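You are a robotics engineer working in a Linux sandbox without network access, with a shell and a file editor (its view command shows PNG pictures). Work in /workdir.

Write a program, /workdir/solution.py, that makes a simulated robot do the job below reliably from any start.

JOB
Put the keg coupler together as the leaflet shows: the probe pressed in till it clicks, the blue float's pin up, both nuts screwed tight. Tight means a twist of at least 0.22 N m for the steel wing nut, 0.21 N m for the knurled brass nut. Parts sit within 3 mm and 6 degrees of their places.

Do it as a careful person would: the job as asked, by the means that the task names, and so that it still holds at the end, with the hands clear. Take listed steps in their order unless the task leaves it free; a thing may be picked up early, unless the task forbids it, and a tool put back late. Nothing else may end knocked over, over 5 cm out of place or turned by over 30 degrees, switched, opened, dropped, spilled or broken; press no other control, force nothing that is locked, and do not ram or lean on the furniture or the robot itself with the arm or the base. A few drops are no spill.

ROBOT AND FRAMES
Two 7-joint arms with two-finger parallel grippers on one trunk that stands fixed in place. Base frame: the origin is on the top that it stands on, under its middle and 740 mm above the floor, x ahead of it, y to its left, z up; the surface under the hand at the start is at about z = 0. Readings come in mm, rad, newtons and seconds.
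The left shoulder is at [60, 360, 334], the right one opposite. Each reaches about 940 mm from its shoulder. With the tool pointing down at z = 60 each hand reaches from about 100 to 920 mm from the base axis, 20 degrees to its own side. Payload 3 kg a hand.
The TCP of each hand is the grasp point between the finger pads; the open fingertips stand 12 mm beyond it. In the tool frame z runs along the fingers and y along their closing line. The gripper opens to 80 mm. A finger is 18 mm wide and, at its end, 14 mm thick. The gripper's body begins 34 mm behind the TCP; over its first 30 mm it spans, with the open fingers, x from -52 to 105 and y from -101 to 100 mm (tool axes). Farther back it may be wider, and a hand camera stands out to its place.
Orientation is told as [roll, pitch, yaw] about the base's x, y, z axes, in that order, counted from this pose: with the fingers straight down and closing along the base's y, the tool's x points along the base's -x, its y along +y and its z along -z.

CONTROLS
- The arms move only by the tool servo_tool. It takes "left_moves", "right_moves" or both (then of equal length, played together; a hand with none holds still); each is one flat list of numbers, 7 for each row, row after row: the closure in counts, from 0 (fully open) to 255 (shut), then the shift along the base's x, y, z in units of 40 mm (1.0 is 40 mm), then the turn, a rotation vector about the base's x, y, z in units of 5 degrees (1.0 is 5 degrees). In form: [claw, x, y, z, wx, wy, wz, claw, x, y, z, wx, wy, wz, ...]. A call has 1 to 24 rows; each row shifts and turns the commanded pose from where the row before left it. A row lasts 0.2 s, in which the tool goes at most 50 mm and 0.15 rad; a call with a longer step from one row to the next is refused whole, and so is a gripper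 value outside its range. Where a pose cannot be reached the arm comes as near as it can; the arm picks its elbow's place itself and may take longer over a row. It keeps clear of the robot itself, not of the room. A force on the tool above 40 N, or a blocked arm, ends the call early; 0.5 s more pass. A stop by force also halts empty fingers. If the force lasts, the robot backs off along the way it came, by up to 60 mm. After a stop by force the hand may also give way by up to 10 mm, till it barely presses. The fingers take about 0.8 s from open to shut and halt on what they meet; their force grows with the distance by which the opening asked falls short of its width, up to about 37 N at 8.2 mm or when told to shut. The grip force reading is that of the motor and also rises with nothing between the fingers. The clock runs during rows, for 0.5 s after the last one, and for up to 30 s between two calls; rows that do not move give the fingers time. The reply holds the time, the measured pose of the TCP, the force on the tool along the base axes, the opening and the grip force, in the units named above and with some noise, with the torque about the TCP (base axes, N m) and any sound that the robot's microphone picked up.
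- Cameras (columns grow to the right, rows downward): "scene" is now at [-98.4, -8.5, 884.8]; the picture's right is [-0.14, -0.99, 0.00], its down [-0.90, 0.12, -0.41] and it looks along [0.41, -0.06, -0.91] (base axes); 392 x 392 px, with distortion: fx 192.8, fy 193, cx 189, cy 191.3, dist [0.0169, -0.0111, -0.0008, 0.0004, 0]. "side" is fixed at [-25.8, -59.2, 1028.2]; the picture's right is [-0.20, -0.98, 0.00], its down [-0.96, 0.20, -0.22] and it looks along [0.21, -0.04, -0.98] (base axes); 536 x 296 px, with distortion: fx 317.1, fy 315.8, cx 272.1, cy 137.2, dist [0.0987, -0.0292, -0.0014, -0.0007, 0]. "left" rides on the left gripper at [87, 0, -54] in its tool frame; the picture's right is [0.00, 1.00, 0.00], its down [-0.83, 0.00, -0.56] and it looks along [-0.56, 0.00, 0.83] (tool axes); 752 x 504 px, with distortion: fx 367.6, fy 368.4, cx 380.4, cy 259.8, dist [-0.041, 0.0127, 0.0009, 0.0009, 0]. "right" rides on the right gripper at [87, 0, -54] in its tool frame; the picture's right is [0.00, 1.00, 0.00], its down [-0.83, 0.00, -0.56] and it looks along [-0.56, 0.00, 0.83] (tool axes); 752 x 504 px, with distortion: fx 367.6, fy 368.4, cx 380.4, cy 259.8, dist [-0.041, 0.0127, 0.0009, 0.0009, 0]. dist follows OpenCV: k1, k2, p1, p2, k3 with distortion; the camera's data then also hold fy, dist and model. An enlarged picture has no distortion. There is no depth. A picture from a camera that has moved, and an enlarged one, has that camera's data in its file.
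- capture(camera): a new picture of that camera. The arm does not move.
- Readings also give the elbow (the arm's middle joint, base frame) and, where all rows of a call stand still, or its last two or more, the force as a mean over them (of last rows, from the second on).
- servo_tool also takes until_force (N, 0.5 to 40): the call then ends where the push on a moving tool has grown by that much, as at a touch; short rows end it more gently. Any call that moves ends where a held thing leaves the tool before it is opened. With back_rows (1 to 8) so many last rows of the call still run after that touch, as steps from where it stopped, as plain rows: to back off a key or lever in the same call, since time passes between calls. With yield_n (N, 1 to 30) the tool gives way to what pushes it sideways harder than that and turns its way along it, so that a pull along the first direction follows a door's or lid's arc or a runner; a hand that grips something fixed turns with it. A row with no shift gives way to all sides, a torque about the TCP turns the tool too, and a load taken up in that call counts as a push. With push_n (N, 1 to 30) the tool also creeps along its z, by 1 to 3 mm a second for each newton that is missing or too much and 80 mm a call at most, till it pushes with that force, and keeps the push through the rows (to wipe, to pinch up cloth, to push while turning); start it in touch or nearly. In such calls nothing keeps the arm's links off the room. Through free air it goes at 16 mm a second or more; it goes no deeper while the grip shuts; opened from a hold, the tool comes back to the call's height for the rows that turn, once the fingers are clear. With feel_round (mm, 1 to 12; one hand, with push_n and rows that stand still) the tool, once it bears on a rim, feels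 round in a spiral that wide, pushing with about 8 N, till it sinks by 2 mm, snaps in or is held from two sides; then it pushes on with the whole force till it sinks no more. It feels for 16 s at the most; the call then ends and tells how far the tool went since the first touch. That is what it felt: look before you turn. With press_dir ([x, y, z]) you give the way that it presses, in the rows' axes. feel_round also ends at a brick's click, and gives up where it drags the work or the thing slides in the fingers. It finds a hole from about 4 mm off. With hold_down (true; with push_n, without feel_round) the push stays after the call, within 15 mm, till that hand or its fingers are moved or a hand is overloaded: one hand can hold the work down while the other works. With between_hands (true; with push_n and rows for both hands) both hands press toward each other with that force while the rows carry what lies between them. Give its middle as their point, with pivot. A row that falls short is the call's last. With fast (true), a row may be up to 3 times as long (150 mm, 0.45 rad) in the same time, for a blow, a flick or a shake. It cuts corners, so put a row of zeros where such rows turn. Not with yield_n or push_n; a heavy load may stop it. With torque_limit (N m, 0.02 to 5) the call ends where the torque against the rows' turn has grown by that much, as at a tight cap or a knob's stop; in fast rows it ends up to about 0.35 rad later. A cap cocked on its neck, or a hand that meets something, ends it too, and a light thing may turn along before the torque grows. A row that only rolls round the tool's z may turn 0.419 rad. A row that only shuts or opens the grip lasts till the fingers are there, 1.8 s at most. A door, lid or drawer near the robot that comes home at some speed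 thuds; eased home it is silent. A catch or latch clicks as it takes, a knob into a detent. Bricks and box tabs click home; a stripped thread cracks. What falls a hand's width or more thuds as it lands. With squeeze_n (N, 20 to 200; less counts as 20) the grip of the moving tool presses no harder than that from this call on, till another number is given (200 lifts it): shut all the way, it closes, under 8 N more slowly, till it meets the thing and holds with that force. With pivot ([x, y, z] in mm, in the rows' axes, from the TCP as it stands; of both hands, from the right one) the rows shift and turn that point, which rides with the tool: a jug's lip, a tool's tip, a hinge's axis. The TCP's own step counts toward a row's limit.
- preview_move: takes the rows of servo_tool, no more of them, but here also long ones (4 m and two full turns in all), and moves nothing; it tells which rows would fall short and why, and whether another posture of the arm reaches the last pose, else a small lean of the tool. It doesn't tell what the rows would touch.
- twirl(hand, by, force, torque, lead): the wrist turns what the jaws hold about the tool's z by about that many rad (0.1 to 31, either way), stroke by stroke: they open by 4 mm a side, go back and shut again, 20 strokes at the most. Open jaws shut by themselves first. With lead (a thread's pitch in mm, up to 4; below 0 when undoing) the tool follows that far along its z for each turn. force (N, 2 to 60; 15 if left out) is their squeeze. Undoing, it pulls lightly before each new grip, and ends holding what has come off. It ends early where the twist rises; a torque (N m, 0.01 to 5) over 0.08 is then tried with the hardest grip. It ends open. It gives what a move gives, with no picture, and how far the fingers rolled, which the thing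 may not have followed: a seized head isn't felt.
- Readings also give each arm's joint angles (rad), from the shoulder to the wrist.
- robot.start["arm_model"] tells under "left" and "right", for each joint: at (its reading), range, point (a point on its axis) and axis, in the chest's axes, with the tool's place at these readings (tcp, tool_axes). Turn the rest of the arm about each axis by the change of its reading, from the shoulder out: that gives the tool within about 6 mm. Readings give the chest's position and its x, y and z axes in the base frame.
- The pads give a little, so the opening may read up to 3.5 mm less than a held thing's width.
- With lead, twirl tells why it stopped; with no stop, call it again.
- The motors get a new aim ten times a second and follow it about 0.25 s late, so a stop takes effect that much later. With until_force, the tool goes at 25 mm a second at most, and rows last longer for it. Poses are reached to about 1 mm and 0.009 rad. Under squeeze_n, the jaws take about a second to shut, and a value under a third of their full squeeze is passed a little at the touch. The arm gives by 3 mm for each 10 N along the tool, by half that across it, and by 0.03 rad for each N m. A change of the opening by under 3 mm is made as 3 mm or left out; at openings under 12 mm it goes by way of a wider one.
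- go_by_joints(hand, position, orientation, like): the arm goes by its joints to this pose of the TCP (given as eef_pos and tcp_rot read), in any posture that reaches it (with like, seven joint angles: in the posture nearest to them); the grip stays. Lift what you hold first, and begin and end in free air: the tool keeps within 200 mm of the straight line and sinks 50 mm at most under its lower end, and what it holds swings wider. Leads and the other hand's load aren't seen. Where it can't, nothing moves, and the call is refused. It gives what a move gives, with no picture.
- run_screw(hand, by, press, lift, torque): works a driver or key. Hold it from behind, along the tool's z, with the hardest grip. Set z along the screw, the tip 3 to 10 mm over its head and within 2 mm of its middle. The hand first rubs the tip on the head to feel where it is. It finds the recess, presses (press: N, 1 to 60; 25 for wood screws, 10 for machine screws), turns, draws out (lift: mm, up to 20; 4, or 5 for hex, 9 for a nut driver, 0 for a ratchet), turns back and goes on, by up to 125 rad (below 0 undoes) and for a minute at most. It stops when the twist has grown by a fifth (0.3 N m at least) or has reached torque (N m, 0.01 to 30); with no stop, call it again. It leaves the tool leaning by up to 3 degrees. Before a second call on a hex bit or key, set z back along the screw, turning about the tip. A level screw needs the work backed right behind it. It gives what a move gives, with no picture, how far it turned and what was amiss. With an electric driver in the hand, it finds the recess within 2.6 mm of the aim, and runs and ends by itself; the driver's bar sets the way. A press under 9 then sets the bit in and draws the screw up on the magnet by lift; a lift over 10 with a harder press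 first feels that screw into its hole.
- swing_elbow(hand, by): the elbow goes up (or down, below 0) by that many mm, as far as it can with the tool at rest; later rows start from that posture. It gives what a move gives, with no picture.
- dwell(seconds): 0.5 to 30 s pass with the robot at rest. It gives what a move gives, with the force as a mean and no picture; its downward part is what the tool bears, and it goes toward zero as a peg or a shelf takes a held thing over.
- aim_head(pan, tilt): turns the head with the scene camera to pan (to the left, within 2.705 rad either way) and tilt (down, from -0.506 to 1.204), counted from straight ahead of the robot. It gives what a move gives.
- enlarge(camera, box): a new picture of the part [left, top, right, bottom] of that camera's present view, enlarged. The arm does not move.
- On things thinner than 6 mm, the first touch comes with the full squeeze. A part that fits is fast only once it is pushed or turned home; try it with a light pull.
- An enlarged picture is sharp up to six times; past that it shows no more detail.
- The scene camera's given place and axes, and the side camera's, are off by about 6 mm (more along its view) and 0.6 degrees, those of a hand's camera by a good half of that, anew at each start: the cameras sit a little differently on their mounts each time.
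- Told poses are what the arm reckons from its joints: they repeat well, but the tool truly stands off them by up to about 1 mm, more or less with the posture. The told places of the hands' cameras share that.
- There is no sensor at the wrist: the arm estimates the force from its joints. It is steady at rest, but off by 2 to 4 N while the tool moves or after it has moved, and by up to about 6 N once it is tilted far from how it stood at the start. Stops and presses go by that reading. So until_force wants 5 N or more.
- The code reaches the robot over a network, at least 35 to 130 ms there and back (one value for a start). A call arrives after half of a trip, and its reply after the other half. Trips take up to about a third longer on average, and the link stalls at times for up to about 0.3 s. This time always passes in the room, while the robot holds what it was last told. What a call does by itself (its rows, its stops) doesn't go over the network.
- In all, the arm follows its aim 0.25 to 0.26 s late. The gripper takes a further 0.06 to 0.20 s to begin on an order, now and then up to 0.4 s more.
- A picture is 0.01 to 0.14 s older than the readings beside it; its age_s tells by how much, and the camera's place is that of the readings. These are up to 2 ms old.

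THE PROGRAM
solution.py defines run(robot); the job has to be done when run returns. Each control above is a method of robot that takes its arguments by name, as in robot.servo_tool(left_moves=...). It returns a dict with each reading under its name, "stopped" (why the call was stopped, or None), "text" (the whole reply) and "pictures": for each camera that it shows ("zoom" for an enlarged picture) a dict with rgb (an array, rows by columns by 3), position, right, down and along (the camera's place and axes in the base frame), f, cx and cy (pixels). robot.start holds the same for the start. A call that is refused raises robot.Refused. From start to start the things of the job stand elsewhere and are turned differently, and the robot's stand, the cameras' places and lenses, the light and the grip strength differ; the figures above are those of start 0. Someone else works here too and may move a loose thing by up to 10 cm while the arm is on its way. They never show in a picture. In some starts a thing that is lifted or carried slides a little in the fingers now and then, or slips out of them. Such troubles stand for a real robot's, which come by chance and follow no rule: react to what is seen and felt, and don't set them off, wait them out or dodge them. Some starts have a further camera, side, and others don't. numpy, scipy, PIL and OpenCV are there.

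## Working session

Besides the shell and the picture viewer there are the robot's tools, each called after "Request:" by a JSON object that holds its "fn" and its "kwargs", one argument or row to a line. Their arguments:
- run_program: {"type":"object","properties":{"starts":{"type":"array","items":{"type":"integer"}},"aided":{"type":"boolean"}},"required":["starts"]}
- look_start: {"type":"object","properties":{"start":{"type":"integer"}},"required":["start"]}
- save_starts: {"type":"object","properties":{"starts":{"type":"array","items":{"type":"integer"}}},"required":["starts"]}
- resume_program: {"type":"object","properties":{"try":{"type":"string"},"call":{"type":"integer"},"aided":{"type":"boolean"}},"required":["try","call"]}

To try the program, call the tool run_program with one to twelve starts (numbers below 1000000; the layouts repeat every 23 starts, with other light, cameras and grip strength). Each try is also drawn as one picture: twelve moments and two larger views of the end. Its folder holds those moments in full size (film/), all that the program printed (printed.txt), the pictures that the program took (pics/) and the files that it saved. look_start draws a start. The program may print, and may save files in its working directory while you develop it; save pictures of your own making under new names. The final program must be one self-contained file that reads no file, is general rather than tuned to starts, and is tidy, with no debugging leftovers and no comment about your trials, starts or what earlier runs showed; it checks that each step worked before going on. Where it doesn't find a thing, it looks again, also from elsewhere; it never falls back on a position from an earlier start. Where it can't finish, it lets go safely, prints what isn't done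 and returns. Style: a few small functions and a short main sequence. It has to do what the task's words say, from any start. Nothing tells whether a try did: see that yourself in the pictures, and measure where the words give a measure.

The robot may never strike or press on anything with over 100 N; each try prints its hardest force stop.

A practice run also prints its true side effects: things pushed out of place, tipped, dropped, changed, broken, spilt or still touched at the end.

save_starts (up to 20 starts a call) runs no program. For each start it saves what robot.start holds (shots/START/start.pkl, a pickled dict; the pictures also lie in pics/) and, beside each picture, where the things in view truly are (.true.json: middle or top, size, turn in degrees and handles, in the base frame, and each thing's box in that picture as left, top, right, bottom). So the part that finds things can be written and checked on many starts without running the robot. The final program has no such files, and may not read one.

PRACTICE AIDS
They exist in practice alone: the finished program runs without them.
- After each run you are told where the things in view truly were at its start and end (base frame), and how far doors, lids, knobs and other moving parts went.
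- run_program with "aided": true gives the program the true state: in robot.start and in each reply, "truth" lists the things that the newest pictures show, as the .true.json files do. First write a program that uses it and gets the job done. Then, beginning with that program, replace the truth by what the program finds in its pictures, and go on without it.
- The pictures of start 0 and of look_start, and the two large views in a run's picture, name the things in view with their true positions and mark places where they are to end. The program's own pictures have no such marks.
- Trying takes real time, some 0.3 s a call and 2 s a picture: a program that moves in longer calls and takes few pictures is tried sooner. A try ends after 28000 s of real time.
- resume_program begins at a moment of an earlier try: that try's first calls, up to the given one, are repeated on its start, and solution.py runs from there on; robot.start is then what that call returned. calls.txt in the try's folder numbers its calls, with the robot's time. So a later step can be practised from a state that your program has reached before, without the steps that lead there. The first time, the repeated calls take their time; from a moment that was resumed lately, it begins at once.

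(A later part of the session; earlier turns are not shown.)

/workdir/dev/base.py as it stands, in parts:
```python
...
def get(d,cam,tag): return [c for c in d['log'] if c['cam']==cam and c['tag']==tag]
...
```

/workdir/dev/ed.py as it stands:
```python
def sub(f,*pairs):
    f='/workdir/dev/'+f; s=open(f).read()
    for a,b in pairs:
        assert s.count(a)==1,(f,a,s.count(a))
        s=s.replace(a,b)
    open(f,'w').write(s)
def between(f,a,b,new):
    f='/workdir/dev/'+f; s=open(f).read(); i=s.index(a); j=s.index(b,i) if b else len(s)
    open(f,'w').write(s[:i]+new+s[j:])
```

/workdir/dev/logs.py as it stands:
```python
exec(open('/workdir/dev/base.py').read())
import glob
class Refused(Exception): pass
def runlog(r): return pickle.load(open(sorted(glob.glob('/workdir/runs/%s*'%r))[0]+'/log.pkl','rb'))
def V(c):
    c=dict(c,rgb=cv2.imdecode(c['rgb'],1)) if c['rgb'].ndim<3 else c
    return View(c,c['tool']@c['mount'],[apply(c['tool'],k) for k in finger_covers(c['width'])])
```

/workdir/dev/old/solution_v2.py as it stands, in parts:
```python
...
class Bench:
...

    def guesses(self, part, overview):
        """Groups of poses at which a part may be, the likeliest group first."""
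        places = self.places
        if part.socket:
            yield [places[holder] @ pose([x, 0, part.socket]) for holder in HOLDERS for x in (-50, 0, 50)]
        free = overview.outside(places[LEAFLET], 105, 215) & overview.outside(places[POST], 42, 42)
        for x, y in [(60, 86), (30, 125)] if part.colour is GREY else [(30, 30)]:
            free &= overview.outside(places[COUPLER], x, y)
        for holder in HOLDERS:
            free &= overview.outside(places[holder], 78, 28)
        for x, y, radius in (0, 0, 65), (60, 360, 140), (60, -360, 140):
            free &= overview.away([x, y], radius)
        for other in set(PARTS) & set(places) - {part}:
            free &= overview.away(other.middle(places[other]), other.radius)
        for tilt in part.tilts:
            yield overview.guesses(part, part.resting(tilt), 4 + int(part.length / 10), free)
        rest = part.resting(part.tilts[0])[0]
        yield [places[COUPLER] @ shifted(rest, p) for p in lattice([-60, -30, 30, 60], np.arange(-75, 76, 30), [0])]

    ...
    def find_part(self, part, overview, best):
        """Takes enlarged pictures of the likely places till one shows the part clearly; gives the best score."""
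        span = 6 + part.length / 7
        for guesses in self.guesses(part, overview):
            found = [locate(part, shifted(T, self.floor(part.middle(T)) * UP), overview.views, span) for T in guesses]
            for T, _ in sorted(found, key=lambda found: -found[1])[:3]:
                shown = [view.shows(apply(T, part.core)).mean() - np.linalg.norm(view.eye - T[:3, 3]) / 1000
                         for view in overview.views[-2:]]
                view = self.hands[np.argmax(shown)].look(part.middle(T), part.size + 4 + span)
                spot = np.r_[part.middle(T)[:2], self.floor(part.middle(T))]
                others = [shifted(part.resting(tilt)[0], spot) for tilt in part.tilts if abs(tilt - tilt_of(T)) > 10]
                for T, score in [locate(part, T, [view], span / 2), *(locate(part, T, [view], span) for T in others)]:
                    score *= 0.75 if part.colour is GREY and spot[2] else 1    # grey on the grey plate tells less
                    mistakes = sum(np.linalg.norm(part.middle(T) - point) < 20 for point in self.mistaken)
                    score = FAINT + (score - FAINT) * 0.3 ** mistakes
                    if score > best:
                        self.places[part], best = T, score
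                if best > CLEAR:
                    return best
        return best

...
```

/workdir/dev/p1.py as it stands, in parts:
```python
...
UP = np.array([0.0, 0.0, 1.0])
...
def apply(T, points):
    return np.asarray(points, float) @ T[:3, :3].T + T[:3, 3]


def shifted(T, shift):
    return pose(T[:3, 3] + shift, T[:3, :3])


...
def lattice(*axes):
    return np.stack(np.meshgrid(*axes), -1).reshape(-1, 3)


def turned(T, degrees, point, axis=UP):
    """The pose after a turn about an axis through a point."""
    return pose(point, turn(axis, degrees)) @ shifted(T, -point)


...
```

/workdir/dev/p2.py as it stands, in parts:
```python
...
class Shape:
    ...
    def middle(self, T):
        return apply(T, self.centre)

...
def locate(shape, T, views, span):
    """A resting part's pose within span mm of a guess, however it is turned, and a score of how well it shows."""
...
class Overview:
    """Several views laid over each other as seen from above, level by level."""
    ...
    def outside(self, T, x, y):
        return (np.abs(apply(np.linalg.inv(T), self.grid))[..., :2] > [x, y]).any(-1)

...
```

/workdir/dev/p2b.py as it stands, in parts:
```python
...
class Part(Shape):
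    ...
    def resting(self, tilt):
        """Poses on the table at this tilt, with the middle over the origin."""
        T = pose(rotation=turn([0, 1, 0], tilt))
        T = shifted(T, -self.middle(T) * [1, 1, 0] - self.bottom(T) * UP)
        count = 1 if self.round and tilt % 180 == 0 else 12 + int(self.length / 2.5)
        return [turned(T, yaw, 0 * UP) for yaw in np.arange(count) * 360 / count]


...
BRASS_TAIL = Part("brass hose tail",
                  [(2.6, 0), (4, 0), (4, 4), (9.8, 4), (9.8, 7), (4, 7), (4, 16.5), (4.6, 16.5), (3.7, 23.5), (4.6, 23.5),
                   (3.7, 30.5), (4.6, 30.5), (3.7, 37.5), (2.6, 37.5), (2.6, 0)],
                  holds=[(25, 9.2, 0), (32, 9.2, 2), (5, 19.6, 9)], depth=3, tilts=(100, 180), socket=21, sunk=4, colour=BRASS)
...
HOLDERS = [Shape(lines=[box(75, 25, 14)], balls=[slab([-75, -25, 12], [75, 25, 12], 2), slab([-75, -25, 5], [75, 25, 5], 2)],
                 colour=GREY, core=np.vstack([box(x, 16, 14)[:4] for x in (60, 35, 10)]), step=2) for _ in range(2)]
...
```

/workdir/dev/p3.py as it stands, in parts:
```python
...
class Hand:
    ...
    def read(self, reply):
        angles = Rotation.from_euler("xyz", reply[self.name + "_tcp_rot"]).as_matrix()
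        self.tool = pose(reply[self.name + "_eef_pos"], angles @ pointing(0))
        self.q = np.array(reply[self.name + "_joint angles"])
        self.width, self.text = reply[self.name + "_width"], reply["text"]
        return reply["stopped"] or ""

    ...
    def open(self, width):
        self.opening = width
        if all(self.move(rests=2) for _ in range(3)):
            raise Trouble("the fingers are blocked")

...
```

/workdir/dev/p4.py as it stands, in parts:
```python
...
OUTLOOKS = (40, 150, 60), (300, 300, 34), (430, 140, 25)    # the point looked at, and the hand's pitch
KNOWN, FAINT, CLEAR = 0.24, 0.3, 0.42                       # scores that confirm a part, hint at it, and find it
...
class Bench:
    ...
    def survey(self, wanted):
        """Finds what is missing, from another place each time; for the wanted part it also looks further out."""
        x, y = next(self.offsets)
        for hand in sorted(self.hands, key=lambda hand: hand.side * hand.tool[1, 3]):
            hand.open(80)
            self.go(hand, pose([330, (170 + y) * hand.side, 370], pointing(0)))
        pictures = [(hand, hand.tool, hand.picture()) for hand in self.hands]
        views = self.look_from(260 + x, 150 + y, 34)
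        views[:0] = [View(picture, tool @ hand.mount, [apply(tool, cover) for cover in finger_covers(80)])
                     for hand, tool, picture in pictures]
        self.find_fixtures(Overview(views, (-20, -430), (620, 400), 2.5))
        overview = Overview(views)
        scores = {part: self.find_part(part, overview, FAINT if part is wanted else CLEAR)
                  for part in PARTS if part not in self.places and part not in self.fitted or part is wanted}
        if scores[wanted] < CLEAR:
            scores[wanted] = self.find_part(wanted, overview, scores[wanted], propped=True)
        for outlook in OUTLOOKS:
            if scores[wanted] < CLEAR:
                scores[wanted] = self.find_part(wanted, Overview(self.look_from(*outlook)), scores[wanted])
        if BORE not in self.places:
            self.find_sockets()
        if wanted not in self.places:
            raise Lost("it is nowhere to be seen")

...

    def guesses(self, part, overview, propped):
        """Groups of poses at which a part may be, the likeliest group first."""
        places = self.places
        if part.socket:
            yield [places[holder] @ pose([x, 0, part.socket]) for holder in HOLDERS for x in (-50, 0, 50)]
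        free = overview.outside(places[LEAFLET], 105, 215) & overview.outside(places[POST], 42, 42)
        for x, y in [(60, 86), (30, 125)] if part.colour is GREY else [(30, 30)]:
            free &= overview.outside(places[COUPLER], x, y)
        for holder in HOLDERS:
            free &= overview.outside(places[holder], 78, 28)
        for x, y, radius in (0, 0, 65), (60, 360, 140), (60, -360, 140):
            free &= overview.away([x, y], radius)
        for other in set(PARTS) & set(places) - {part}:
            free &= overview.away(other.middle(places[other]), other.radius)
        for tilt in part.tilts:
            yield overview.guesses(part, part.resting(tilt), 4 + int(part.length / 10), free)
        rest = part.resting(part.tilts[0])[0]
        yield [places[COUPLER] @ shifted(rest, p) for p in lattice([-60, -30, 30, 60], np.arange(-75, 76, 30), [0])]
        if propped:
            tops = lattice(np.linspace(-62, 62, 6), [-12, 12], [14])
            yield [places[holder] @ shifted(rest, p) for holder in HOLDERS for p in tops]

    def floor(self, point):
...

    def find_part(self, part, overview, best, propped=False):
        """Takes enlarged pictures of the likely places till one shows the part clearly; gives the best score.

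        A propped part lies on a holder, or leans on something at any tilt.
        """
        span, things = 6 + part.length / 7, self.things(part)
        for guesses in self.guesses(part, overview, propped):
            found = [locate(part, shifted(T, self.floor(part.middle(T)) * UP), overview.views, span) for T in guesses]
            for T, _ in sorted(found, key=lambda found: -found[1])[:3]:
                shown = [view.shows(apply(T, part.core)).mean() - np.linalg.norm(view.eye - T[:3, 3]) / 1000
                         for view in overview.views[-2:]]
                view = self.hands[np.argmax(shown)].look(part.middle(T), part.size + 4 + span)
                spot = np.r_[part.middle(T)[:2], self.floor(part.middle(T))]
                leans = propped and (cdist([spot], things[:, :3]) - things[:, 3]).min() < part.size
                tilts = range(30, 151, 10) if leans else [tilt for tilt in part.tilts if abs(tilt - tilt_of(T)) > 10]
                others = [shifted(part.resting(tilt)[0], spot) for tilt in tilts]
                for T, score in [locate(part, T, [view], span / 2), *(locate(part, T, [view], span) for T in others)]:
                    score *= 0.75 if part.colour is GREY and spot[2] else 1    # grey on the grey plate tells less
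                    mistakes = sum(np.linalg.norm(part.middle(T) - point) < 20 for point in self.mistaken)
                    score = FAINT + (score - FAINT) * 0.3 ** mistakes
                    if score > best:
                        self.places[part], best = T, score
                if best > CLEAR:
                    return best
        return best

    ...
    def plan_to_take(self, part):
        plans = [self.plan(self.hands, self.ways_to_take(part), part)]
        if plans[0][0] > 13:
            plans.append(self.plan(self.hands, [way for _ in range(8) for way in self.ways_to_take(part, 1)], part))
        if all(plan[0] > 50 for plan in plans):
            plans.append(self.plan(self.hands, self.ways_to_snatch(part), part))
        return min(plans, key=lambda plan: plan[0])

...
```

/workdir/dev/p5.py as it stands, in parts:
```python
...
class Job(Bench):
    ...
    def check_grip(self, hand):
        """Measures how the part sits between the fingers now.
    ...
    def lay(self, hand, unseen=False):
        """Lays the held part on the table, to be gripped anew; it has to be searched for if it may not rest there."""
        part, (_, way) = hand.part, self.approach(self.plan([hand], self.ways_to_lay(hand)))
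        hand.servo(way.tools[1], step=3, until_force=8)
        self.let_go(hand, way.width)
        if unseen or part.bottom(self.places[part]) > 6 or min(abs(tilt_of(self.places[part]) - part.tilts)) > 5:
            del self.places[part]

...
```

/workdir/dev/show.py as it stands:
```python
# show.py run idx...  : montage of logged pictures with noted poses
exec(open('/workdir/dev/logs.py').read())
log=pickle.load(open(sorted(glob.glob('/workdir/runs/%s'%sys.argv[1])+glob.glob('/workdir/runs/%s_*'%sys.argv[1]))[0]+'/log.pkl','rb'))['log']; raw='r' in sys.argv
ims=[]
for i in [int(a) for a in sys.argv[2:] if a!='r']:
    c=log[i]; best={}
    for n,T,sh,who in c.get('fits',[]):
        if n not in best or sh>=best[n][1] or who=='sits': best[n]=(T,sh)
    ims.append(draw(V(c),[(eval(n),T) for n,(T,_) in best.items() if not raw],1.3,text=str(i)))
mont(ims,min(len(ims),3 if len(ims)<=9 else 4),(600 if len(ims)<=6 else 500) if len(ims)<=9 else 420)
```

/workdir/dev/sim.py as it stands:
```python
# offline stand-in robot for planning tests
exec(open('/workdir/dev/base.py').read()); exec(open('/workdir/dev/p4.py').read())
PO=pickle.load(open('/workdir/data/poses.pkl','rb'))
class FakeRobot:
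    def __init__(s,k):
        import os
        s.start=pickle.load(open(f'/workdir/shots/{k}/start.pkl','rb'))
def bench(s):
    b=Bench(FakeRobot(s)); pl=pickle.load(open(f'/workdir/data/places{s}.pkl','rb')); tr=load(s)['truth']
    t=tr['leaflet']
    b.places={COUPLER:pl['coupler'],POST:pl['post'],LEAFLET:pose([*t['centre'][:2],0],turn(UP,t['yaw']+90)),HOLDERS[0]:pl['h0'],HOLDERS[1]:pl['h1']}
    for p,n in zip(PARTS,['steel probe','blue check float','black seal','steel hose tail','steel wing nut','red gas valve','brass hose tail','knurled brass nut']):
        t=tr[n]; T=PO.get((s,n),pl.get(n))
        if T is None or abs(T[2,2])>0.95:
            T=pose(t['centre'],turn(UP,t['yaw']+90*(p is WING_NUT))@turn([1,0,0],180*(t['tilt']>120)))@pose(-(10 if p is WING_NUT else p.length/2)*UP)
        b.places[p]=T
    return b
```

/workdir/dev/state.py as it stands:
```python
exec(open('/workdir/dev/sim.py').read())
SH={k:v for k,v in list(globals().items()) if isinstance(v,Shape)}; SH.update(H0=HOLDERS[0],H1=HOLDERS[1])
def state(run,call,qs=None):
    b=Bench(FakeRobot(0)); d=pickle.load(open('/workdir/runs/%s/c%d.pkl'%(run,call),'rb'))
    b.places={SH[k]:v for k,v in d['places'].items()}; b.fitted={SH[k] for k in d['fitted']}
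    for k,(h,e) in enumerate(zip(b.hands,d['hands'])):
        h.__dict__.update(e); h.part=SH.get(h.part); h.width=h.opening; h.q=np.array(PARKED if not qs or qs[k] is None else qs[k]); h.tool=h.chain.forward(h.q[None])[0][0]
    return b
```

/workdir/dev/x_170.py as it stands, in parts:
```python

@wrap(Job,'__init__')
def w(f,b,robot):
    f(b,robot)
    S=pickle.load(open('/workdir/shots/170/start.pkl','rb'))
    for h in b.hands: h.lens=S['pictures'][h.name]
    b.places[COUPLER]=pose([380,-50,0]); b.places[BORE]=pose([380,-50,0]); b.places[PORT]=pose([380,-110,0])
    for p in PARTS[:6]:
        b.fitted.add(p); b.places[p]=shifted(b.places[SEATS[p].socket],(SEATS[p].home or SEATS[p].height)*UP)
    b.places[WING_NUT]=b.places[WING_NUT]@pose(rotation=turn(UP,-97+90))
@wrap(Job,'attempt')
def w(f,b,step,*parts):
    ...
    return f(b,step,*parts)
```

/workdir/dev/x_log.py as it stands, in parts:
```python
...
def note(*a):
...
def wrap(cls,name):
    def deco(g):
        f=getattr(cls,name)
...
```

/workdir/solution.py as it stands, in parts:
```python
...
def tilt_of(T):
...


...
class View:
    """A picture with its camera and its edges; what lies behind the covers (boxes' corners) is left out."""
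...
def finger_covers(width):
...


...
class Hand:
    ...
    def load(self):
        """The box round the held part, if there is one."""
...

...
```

Request:
{"fn": "resume_program", "kwargs": {
  "try": "045_start170",
  "call": 774,
  "aided": true
}}

```text
start 170: the program crashed; ended at 1512 s after 20 calls; force stops 0; side effects: none; picture: runs/047_start170/film.png
truly, at the start (base frame, mm): blue check float middle [437.0, 80.0, 13.0], turned 148.0 degrees; black seal middle [233.0, 118.0, 28.0], turned 125.0 degrees; steel hose tail middle [244.0, -240.0, 43.0], turned 57.0 degrees; red gas valve middle [244.0, 27.0, 10.0], turned 73.0 degrees; brass hose tail middle [217.0, -282.0, 39.0], turned 57.0 degrees; steel probe middle [112.0, 186.0, 13.0], turned -139.0 degrees; steel wing nut middle [469.0, 244.0, 10.0], turned 155.0 degrees; knurled brass nut middle [408.0, -190.0, 10.0], turned 70.0 degrees; leaflet middle [603.0, -251.0, 133.0], turned -85.0 degrees; gas parts holder middle [244.0, -240.0, 17.0], turned -123.0 degrees; beer parts holder middle [204.0, 159.0, 16.0], turned -55.0 degrees
truly, at the end (base frame, mm): blue check float middle [380.0, -50.0, 103.0], turned 135.0 degrees; black seal middle [380.0, -50.0, 124.0], turned -24.0 degrees; steel hose tail middle [380.0, -50.0, 144.0], turned 67.0 degrees; red gas valve middle [380.0, -110.0, 85.0], turned -8.0 degrees; brass hose tail middle [237.0, -314.0, 16.0], turned -11.0 degrees; steel probe middle [380.0, -50.0, 82.0], turned -154.0 degrees; steel wing nut middle [380.0, -50.0, 126.0], turned -97.0 degrees; knurled brass nut middle [408.0, -190.0, 10.0], turned 70.0 degrees; beer parts holder middle [204.0, 159.0, 16.0], turned -55.0 degrees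; gas parts holder middle [245.0, -240.0, 17.0], turned -123.0 degrees; leaflet middle [603.0, -251.0, 133.0], turned -85.0 degrees
Traceback (most recent call last):
  File "solution.py", line 1480, in run
    try: _run(Spy(robot))
         ~~~~^^^^^^^^^^^^
  File "solution.py", line 1352, in run
    while steps and job.attempt(*steps[0]):
                    ~~~~~~~~~~~^^^^^^^^^^^
  File "solution.py", line 1429, in w
    def w(self,*a,**k): return g(f,self,*a,**k)
                               ~^^^^^^^^^^^^^^^
  File "solution.py", line 1497, in w
    return f(b,step,*parts)
  File "solution.py", line 1333, in attempt
    step(*parts)
    ~~~~^^^^^^^^
  File "solution.py", line 1229, in mount
    self.survey(part)
    ~~~~~~~~~~~^^^^^^
  File "solution.py", line 850, in survey
    scores = {part: self.find_part(part, overview, FAINT if part is wanted else CLEAR)
                    ~~~~~~~~~~~~~~^^^^^^^^^^^^^^^^^^^^^^^^^^^^^^^^^^^^^^^^^^^^^^^^^^^^
  File "solution.py", line 911, in find_part
    for guesses in self.guesses(part, overview, propped):
                   ~~~~~~~~~~~~^^^^^^^^^^^^^^^^^^^^^^^^^
  File "solution.py", line 884, in guesses
    free = overview.outside(places[LEAFLET], 105, 215) & overview.outside(places[POST], 42, 42)
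                                                                          ~~~~~~^^^^^^
KeyError: <<run_path>.Shape object at 0x7fe668df64e0>
```

```bash
cd /workdir/dev; sed -i 's/b.places\[COUPLER\]=pose(\[380,-50,0\]); //' x_170.py; cat >> x_170.py <<'E'
TESTS=[(25,0),(-25,27)]; ACTIVE=[]
@wrap(Bench,'ways_to_lay')
def w(f,b,hand):
    W=f(b,hand)
    if not ACTIVE: return W
    H=min((b.places[h] for h in HOLDERS),key=lambda T:T[1,3]); target=apply(H,[*ACTIVE.pop(),0]); out=[]
    for x in W:
        T=x.tools[1]@hand.grip; d=(target-hand.part.middle(T))*[1,1,0]+16*UP
        if abs(T[:3,2]@H[:3,1])>0.85: out.append(x._replace(tools=[shifted(t,d) for t in x.tools]))
    note('TEST lay at',target,len(out)); return out
@wrap(Job,'put')
def w(f,b,hand):
    if not TESTS: return f(b,hand)
    b.check_grip(hand); ACTIVE.append(TESTS.pop(0)); b.lay(hand,unseen=True)
@wrap(Bench,'find_part')
def w(f,b,*a,**k):
    t=time.time(); r=f(b,*a,**k); note('FIND',a[0],k,r,'real',time.time()-t); return r
@wrap(Bench,'survey')
def w(f,b,*a):
    if time.time()-T0>1800: raise SystemExit
    return f(b,*a)
T0=time.time()
E
./mk x_log.py x_170.py
```

```text
(no output)
```

Request:
{"fn": "resume_program", "kwargs": {
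  "try": "045_start170",
  "call": 774,
  "aided": true
}}

```text
start 170: the program ran to its end; ended at 2576 s after 189 calls; force stops 0; side effects: none; picture: runs/048_start170/film.png
truly, at the start (base frame, mm): blue check float middle [437.0, 80.0, 13.0], turned 148.0 degrees; black seal middle [233.0, 118.0, 28.0], turned 125.0 degrees; steel hose tail middle [244.0, -240.0, 43.0], turned 57.0 degrees; red gas valve middle [244.0, 27.0, 10.0], turned 73.0 degrees; brass hose tail middle [217.0, -282.0, 39.0], turned 57.0 degrees; steel probe middle [112.0, 186.0, 13.0], turned -139.0 degrees; steel wing nut middle [469.0, 244.0, 10.0], turned 155.0 degrees; knurled brass nut middle [408.0, -190.0, 10.0], turned 70.0 degrees; leaflet middle [603.0, -251.0, 133.0], turned -85.0 degrees; gas parts holder middle [244.0, -240.0, 17.0], turned -123.0 degrees; beer parts holder middle [204.0, 159.0, 16.0], turned -55.0 degrees
truly, at the end (base frame, mm): steel hose tail middle [380.0, -50.0, 144.0], turned 67.0 degrees; red gas valve middle [380.0, -110.0, 85.0], turned -8.0 degrees; brass hose tail middle [256.0, -212.0, 24.0], turned 51.0 degrees; steel probe middle [380.0, -50.0, 82.0], turned -154.0 degrees; steel wing nut middle [380.0, -50.0, 126.0], turned -97.0 degrees; knurled brass nut middle [408.0, -190.0, 10.0], turned 70.0 degrees; gas parts holder middle [245.0, -238.0, 17.0], turned -123.0 degrees; beer parts holder middle [204.0, 159.0, 16.0], turned -55.0 degrees; leaflet middle [603.0, -251.0, 133.0], turned -85.0 degrees
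mount brass hose tail - it is nowhere to be seen
mount brass hose tail - there is no room for a hand
```

```bash
cd /workdir/runs; grep -v "find_part loc" 048_start170/notes.txt | cut -c1-220; grep "find_part loc BRASS_TAIL" 048_start170/notes.txt | awk '{for(i=1;i<=NF;i++) if ($i=="v1" && $(i+1)>0.33) print}' | cut -c1-200; uptime
```

```text
[0 c0] STEP mount BRASS_TAIL t 0
[20 c29] FIND BRASS_TAIL {} 0.3 real 129.41
[21 c30] FIND BRASS_NUT {} 0.66 real 4.56
[30 c39] FIND BRASS_TAIL {'propped': True} 0.61 real 158.93
[30 c39] plan take R 22.98 [ 246.4 -318.7   15. ][-0.64  0.41 -0.65] w 25.75 t -19.09
[31 c44] take loc BRASS_TAIL [ 223.7 -311.2   27. ][ 0.71 -0.17 -0.69] d[-0.6  0.5  1.2] v1 0.52 p0.76 err[-0.  -0.3 -1.9] tilt133
[32 c51] grip BRASS_TAIL R [23.7 -0.2 10.5][-1.    0.01 -0.09] d[ 0.2 -1.   0.3] bias -1.03 w 7.8 [0.48, 0.48] err[ 0.3 -0.6 -1.4] tilt134
[32 c51] TEST lay at [ 258.79 -219.65    1.39] 924
[32 c51] plan lay R 13.42 [ 267.  -222.6   32.7][-0.47  0.17 -0.87] w 21.8 t 0
[32 c57] POSTURE off 0.19 travel<go<approach
[48 c85] FIND BRASS_TAIL {} 0.3 real 154.44
[63 c100] FIND BRASS_TAIL {'propped': True} 0.3 real 432.63
[77 c116] FIND BRASS_TAIL {} 0.3 real 90.0
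[91 c132] FIND BRASS_TAIL {} 0.3 real 93.39
[105 c148] FIND BRASS_TAIL {} 0.3 real 101.04
[105 c148] TROUBLE it is nowhere to be seen
[105 c148] RETRY mount BRASS_TAIL t 2176.8
[121 c172] FIND BRASS_TAIL {} 0.3 real 160.1
[136 c187] FIND BRASS_TAIL {'propped': True} 0.47 real 435.82
[136 c187] plan take None inf
[136 c187] TROUBLE there is no room for a hand
[136 c187] RETRY mount BRASS_TAIL t 2247.4
[136 c189] END real 1900.81 cpu 1315.09 robot 2576.2 {'servo_tool': [24.0, 29.0], 'go_by_joints': [29.0, 42.0], 'capture': [18.0, 17.0], 'enlarge': [118.0, 501.0]}
[30 c39] find_part loc BRASS_TAIL [ 222.3 -313.3   21.8][ 0.81 -0.12 -0.57] d[ 4.3 -4.2 -1.5] v1 0.35 p0.73 err[ 0.5 -1.5 -4.9] tilt133
[30 c39] find_part loc BRASS_TAIL [ 224.4 -311.6   26. ][ 0.7  -0.17 -0.69] d[ 4.3 -3.5 -1.9] v1 0.61 p0.73 err[ 0.5 -0.8 -3. ] tilt133
[30 c39] find_part loc BRASS_TAIL [ 224.4 -311.1   27.3][ 0.7  -0.17 -0.69] d[ 4.3 -3.  -2.5] v1 0.6 p0.73 err[ 0.6 -0.3 -1.7] tilt133
[136 c187] find_part loc BRASS_TAIL [ 242.9 -204.3   10.3][ 0.89 -0.43 -0.15] d[-10.3  -9.6  -0.1] v1 0.47 p0.69 err[  3.7  -0.3 -16.4] tilt101
[136 c187] find_part loc BRASS_TAIL [ 242.  -204.2   15.6][ 0.88 -0.42 -0.22] d[-11.4  -9.4   1.6] v1 0.42 p0.67 err[  2.5  -0.1 -12.5] tilt101
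 13:21:20 up 19:51,  0 users,  load average: 0.18, 0.59, 0.64
```

```bash
cd /workdir/dev; grep -E "^\[(6[0-3]|13[3-6]) " ../runs/048_start170/notes.txt | awk '{for(i=1;i<=NF;i++) if ($i=="v1" && $(i+1)>0.2) print}' | cut -c1-170; OMP_NUM_THREADS=1 python3 show.py 048 37 60 61 62 134 135 r
```

```text
[62 c99] find_part loc BRASS_TAIL [ 245.1 -204.4   30.8][ 0.51 -0.41 -0.76] d[11.5  5.2 -0.1] v1 0.24 p0.73 err[-1.4 -0.2 -7.3] tilt101
[136 c187] find_part loc BRASS_TAIL [ 243.4 -204.4    8. ][ 0.83 -0.44  0.34] d[-11.  -10.1   0. ] v1 0.26 p0.66 err[ 3.  -0.7 -9.7] tilt101
[136 c187] find_part loc BRASS_TAIL [ 242.9 -204.3   10.3][ 0.89 -0.43 -0.15] d[-10.3  -9.6  -0.1] v1 0.47 p0.69 err[  3.7  -0.3 -16.4] tilt101
[136 c187] find_part loc BRASS_TAIL [ 242.  -204.2   15.6][ 0.88 -0.42 -0.22] d[-11.4  -9.4   1.6] v1 0.42 p0.67 err[  2.5  -0.1 -12.5] tilt101
```

View /tmp/m.png

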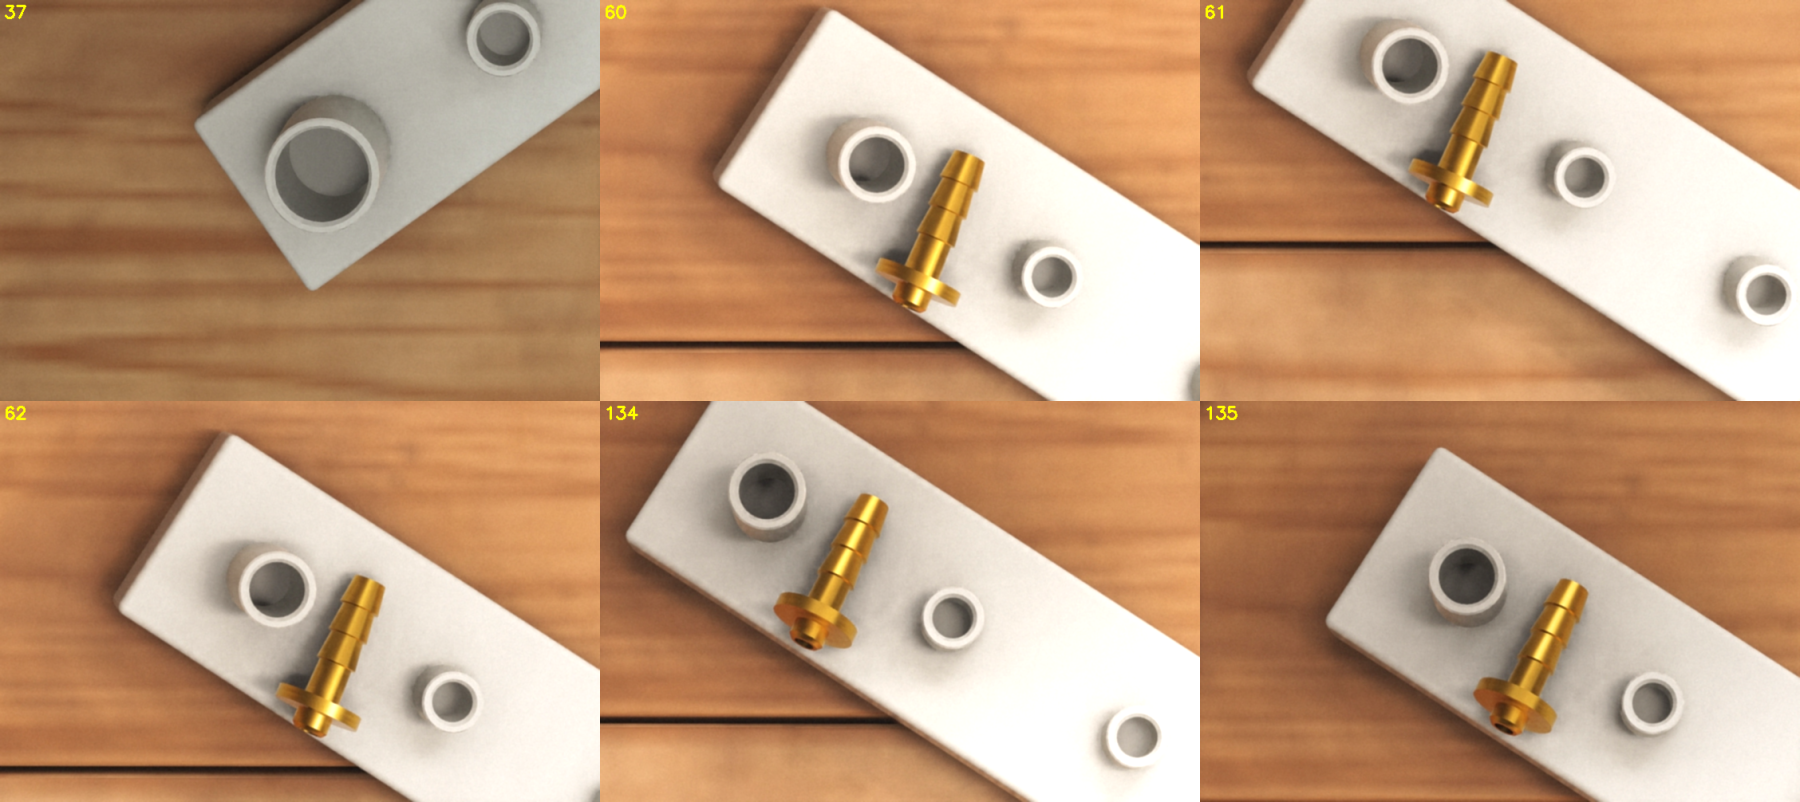

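```bash
cd /workdir/dev; cat > e_top.py <<'E'
exec(open('/workdir/dev/logs.py').read())
log=runlog('048')['log']; p=BRASS_TAIL; span=6+p.length/7
for i in (60,61,62,134,135):
    c=log[i]; v=V(c); n,T0,s0,_=c['fits'][0]; m=p.middle(T0); out=[]
    for sp in (span,2*span):
      for z in (0,15):
        T,s=locate(p,shifted(p.resting(100)[0],[*m[:2],z]),[v],sp); out.append('sp%d z%d: %.2f %s'%(sp,z,s,p.middle(T).round()))
    print(i,m.round(),' | '.join(out),flush=True)
E
OMP_NUM_THREADS=1 python3 e_top.py
cat > e_top2.py <<'E'
exec(open('/workdir/dev/state.py').read())
b=state('048_start170',187); p=BRASS_TAIL
for h in b.hands: h.part=None
b.places[p]=shifted(turned(p.resting(100)[0],-25,0*UP),[256,-212,16]); print(p.middle(b.places[p]))
t=time.time(); c,h,w,q=b.plan_to_take(p); print(c,time.time()-t)
if h: print(w.tools[-1].round(2),w.width,w.proper, apply(np.linalg.inv(b.places[HOLDERS[0]]),w.tools[-1][:3,3]),apply(np.linalg.inv(b.places[HOLDERS[1]]),w.tools[-1][:3,3]))
E
OMP_NUM_THREADS=1 python3 e_top2.py
```

```text
60 [ 266. -201.   21.] sp11 z0: 0.16 [ 270. -203.    7.] | sp11 z15: 0.54 [ 258. -213.   20.] | sp22 z0: 0.18 [ 269. -203.    7.] | sp22 z15: 0.16 [ 273. -201.   22.]
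61 [ 245. -211.   21.] sp11 z0: 0.52 [ 256. -215.    9.] | sp11 z15: 0.14 [ 245. -212.   22.] | sp22 z0: 0.14 [ 266. -202.    8.] | sp22 z15: 0.16 [ 245. -211.   23.]
62 [ 268. -202.   22.] sp11 z0: 0.19 [ 271. -204.    8.] | sp11 z15: 0.53 [ 258. -213.   20.] | sp22 z0: 0.18 [ 271. -204.    8.] | sp22 z15: 0.11 [ 256. -194.   22.]
134 [ 252. -227.   23.] sp11 z0: 0.16 [ 255. -226.    8.] | sp11 z15: 0.17 [ 252. -226.   23.] | sp22 z0: 0.16 [ 255. -226.    8.] | sp22 z15: 0.16 [ 252. -226.   23.]
135 [ 270. -203.   22.] sp11 z0: 0.47 [ 260. -212.    7.] | sp11 z15: 0.11 [ 271. -202.   23.] | sp22 z0: 0.14 [ 255. -226.    8.] | sp22 z15: 0.16 [ 252. -226.   23.]
[ 256.   -212.     23.61]
23.55080335706098 4.732814788818359
[[   0.9    -0.4    -0.2   241.9 ]
 [  -0.39   -0.92    0.09 -205.49]
 [  -0.22    0.     -0.98   31.39]
 [   0.      0.      0.      1.  ]] 27.441105325918823 True [-318.21  179.81   29.72] [25.6  21.27 30.48]
```

```bash
cd /workdir/dev; cat > e_top3.py <<'E'
exec(open('/workdir/dev/logs.py').read())
L=runlog('048'); log=L['log']; p=BRASS_TAIL; span=6+p.length/7; Hs=[L['places']['H0'],L['places']['H1']]
full=[i for i,c in enumerate(log) if c['box'] is None]; print(full)
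for k in (32,105):
    views=[V(log[i]) for i in range(k,k+4)]; o=Overview(views); t=time.time()
    on=~(o.outside(Hs[0],78,28)&o.outside(Hs[1],78,28))
    G=o.guesses(p,[shifted(T,15*UP) for T in p.resting(100)],4,on)
    F=[locate(p,T,views,span) for T in G]
    print(k,time.time()-t,[(p.middle(T).round(),p.middle(F_[0]).round(),round(F_[1],2)) for T,F_ in zip(G,F)])
    T=max(F,key=lambda f:f[1])[0]
    for i in ((60,61,62) if k==32 else (134,135)):
        v=V(log[i]); a=locate(p,T,[v],span/2); print(i,p.middle(a[0]).round(),round(a[1],2),[round(locate(p,shifted(p.resting(tl)[0],np.r_[p.middle(T)[:2],0]),[v],span)[1],2) for tl in (100,110,90)])
E
OMP_NUM_THREADS=1 python3 e_top3.py
```

```text
[0, 1, 6, 7, 32, 33, 34, 35, 63, 64, 77, 78, 91, 92, 105, 106, 107, 108]
32 22.46066379547119 [(array([ 257., -198.,   23.]), array([ 268., -202.,   24.]), np.float64(0.2)), (array([ 270., -203.,   23.]), array([ 271., -205.,   20.]), np.float64(0.21)), (array([ 246., -221.,   23.]), array([ 243., -217.,   22.]), np.float64(0.2)), (array([ 260., -228.,   23.]), array([ 260., -228.,   23.]), np.float64(0.16))]
60 [ 274. -202.   21.] 0.17 [np.float64(0.19), np.float64(0.17), np.float64(0.15)]
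61 [ 274. -202.   20.] 0.17 [np.float64(0.18), np.float64(0.17), np.float64(0.16)]
62 [ 274. -202.   20.] 0.17 [np.float64(0.17), np.float64(0.17), np.float64(0.12)]
105 17.59734010696411 [(array([ 256., -198.,   23.]), array([ 267., -204.,   23.]), np.float64(0.21)), (array([ 269., -203.,   23.]), array([ 270., -203.,   22.]), np.float64(0.24)), (array([ 252., -227.,   23.]), array([ 252., -227.,   23.]), np.float64(0.28)), (array([ 257., -214.,   23.]), array([ 257., -213.,   26.]), np.float64(0.46))]
134 [ 258. -212.   20.] 0.51 [np.float64(0.47), np.float64(0.32), np.float64(0.23)]
135 [ 258. -212.   20.] 0.48 [np.float64(0.46), np.float64(0.31), np.float64(0.24)]
```

```bash
cd /workdir/dev; cat > e_top4.py <<'E'
exec(open('/workdir/dev/logs.py').read())
L=runlog('048'); log=L['log']; p=BRASS_TAIL; span=6+p.length/7; Hs=[L['places']['H0'],L['places']['H1']]
H=min(Hs,key=lambda T:T[1,3]); print(apply(np.linalg.inv(H),[256,-212,24]))
k=int(sys.argv[1])
views=[V(log[i]) for i in range(k,k+4)]; t=time.time()
F=sorted([(*locate(p,H@shifted(p.resting(100)[0],q),views,span),q) for q in lattice(np.arange(-75,76,25),[-14,0,14],[14])],key=lambda f:-f[1])
print(k,time.time()-t,[(q,p.middle(T).round(),round(float(s),2)) for T,s,q in F[:4]])
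E
export OMP_NUM_THREADS=1; python3 e_top4.py 32 & python3 e_top4.py 105; wait
```

```text
[27.69  5.88 23.09]
32 43.72424912452698 [(array([50, 14, 14]), array([ 265., -201.,   21.]), 0.19), (array([25, 14, 14]), array([ 243., -217.,   22.]), 0.19), (array([50,  0, 14]), array([ 272., -202.,   21.]), 0.18), (array([25,  0, 14]), array([ 270., -208.,   22.]), 0.16)]
[27.69  5.88 23.09]
105 47.29707932472229 [(array([25,  0, 14]), array([ 252., -225.,   22.]), 0.28), (array([ 0,  0, 14]), array([ 255., -227.,   23.]), 0.28), (array([50,  0, 14]), array([ 270., -203.,   22.]), 0.24), (array([ 0, 14, 14]), array([ 245., -223.,   21.]), 0.23)]
```

```bash
cd /workdir/dev; cat > e_fp.py <<'E'
exec(open('/workdir/dev/logs.py').read())
L=runlog('048'); log=L['log']
idx=[i for i in list(range(8,30))+list(range(36,48)) if log[i].get('fits')]
for p in [eval(a) for a in sys.argv[1:]]:
    span=6+p.length/7; out=[]
    for i in idx[0:9:3]+idx[9:12]+idx[21:24]:
        c=log[i]; v=V(c); m=BRASS_TAIL.middle(c['fits'][0][1])
        out.append('%d%s %.2f'%(i,m[:2].round(),max(locate(p,shifted(p.resting(t)[0],[*m[:2],0]),[v],span)[1] for t in range(30,151,10))))
    print(p.name,' '.join(out),flush=True)
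E
export OMP_NUM_THREADS=1; timeout 200 python3 e_fp.py STEEL_TAIL & timeout 200 python3 e_fp.py SEAL VALVE; wait
```

```text
black seal 8[176. 199.] 0.26 11[ 414. -193.] 0.16 14[ 406. -183.] 0.11 17[ 349. -145.] 0.13 18[312. -93.] 0.08 19[311. -29.] 0.07 29[ 227. -309.] 0.07 36[ 275. -193.] 0.18 37[177. 203.] 0.19
steel hose tail 8[176. 199.] 0.27 11[ 414. -193.] 0.17 14[ 406. -183.] 0.17 17[ 349. -145.] 0.13 18[312. -93.] 0.08 19[311. -29.] 0.10 29[ 227. -309.] 0.16 36[ 275. -193.] 0.25 37[177. 203.] 0.32
red valve 8[176. 199.] 0.02 11[ 414. -193.] 0.03 14[ 406. -183.] 0.04 17[ 349. -145.] 0.09 18[312. -93.] 0.06 19[311. -29.] 0.08 29[ 227. -309.] 0.03 36[ 275. -193.] 0.02 37[177. 203.] 0.02
```

```bash
cd /workdir/dev; python3 - <<'E'
from ed import sub
sub('p4.py',
("""        if scores[wanted] < CLEAR:
            scores[wanted] = self.find_part(wanted, overview, scores[wanted], propped=True)
        for outlook in OUTLOOKS:
            if scores[wanted] < CLEAR:
""","""        leaning = scores[wanted] < CLEAR and self.find_part(wanted, overview, CLEAR, any_tilt=True) > CLEAR
        for outlook in OUTLOOKS:
            if scores[wanted] < CLEAR and not leaning:
"""),
("def guesses(self, part, overview, propped):","def guesses(self, part, overview):"),
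("""        if propped:
            tops = lattice(np.linspace(-62, 62, 6), [-12, 12], [14])
            yield [places[holder] @ shifted(rest, p) for holder in HOLDERS for p in tops]
""",""),
("best, propped=False):","best, any_tilt=False):"),
("        A propped part lies on a holder, or leans on something at any tilt.\n","        With any_tilt, a part next to another thing may also be leaning on that.\n"),
("self.guesses(part, overview, propped)","self.guesses(part, overview)"),
("leans = propped and","leans = any_tilt and"),
('''"""Finds what is missing, from another place each time; for the wanted part it also looks further out."""''',
 '''"""Finds what is missing, from another place each time; the wanted part is also sought leaning, and further out."""'''))
E
./mk; diff old/solution_v2.py ../solution.py; awk 'length>130 {print FNR": "length}' ../solution.py
cat > e_v3.py <<'E'
# offline replay of the logged survey of the leaning tail through the present code
exec(open('/workdir/dev/state.py').read())
import cv2
L=pickle.load(open('/workdir/runs/048_start170/log.pkl','rb')); log=L['log']
def V(c): return View(dict(c,rgb=cv2.imdecode(c['rgb'],1)),c['tool']@c['mount'],[apply(c['tool'],k) for k in finger_covers(c['width'])])
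b=state('048_start170',187); b.places.pop(BRASS_TAIL,None)
Z=[(BRASS_TAIL.middle(log[i]['fits'][0][1]),i) for i in range(21,30)]
for h in b.hands: h.look=lambda point,r: V(log[min(Z,key=lambda z:np.linalg.norm(z[0]-point))[1]])
t=time.time(); print(b.find_part(BRASS_TAIL,Overview([V(log[i]) for i in (0,1,6,7)]),CLEAR,any_tilt=True),BRASS_TAIL.middle(b.places[BRASS_TAIL]),tilt_of(b.places[BRASS_TAIL]),time.time()-t)
E
OMP_NUM_THREADS=1 python3 e_v3.py
```

```text
22a23,26
> class Lost(Trouble):
>     """A search for a part was in vain."""
> 
> 
835c839
<         """Finds what is missing, from another place each time; for the wanted part it also looks further out."""
---
>         """Finds what is missing, from another place each time; the wanted part is also sought leaning, and further out."""
847a852
>         leaning = scores[wanted] < CLEAR and self.find_part(wanted, overview, CLEAR, any_tilt=True) > CLEAR
849c854
<             if scores[wanted] < CLEAR:
---
>             if scores[wanted] < CLEAR and not leaning:
854c859
<             raise Trouble("it is nowhere to be seen")
---
>             raise Lost("it is nowhere to be seen")
896,898c901,906
<     def find_part(self, part, overview, best):
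<         """Takes enlarged pictures of the likely places till one shows the part clearly; gives the best score."""
<         span = 6 + part.length / 7
---
>     def find_part(self, part, overview, best, any_tilt=False):
>         """Takes enlarged pictures of the likely places till one shows the part clearly; gives the best score.
> 
>         With any_tilt, a part next to another thing may also be leaning on that.
>         """
>         span, things = 6 + part.length / 7, self.things(part)
906c914,916
<                 others = [shifted(part.resting(tilt)[0], spot) for tilt in part.tilts if abs(tilt - tilt_of(T)) > 10]
---
>                 leans = any_tilt and (cdist([spot], things[:, :3]) - things[:, 3]).min() < part.size
>                 tilts = range(30, 151, 10) if leans else [tilt for tilt in part.tilts if abs(tilt - tilt_of(T)) > 10]
>                 others = [shifted(part.resting(tilt)[0], spot) for tilt in tilts]
1315c1325,1326
<         for _ in range(15):
---
>         patience = 20
>         while patience > 0:
1322a1334
>                 patience -= 4 if isinstance(trouble, Lost) else 1
0.6119052517658503 [ 237.55 -314.77   13.04] 133.74664634852442 104.7883632183075
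```

```bash
cd /workdir/dev; cp ../solution.py old/solution_v3.py; grep -c "x_log\|Spy\|note(" ../solution.py; tail -5 ../solution.py
```

```text
0
    job.attempt(job.prepare)
    while steps and job.attempt(*steps[0]):
        del steps[0]
    job.attempt(job.finish)
    print("Not done: " + ", ".join(step.__name__ + " " + part.name for step, part in steps) if steps else "Done.")
```

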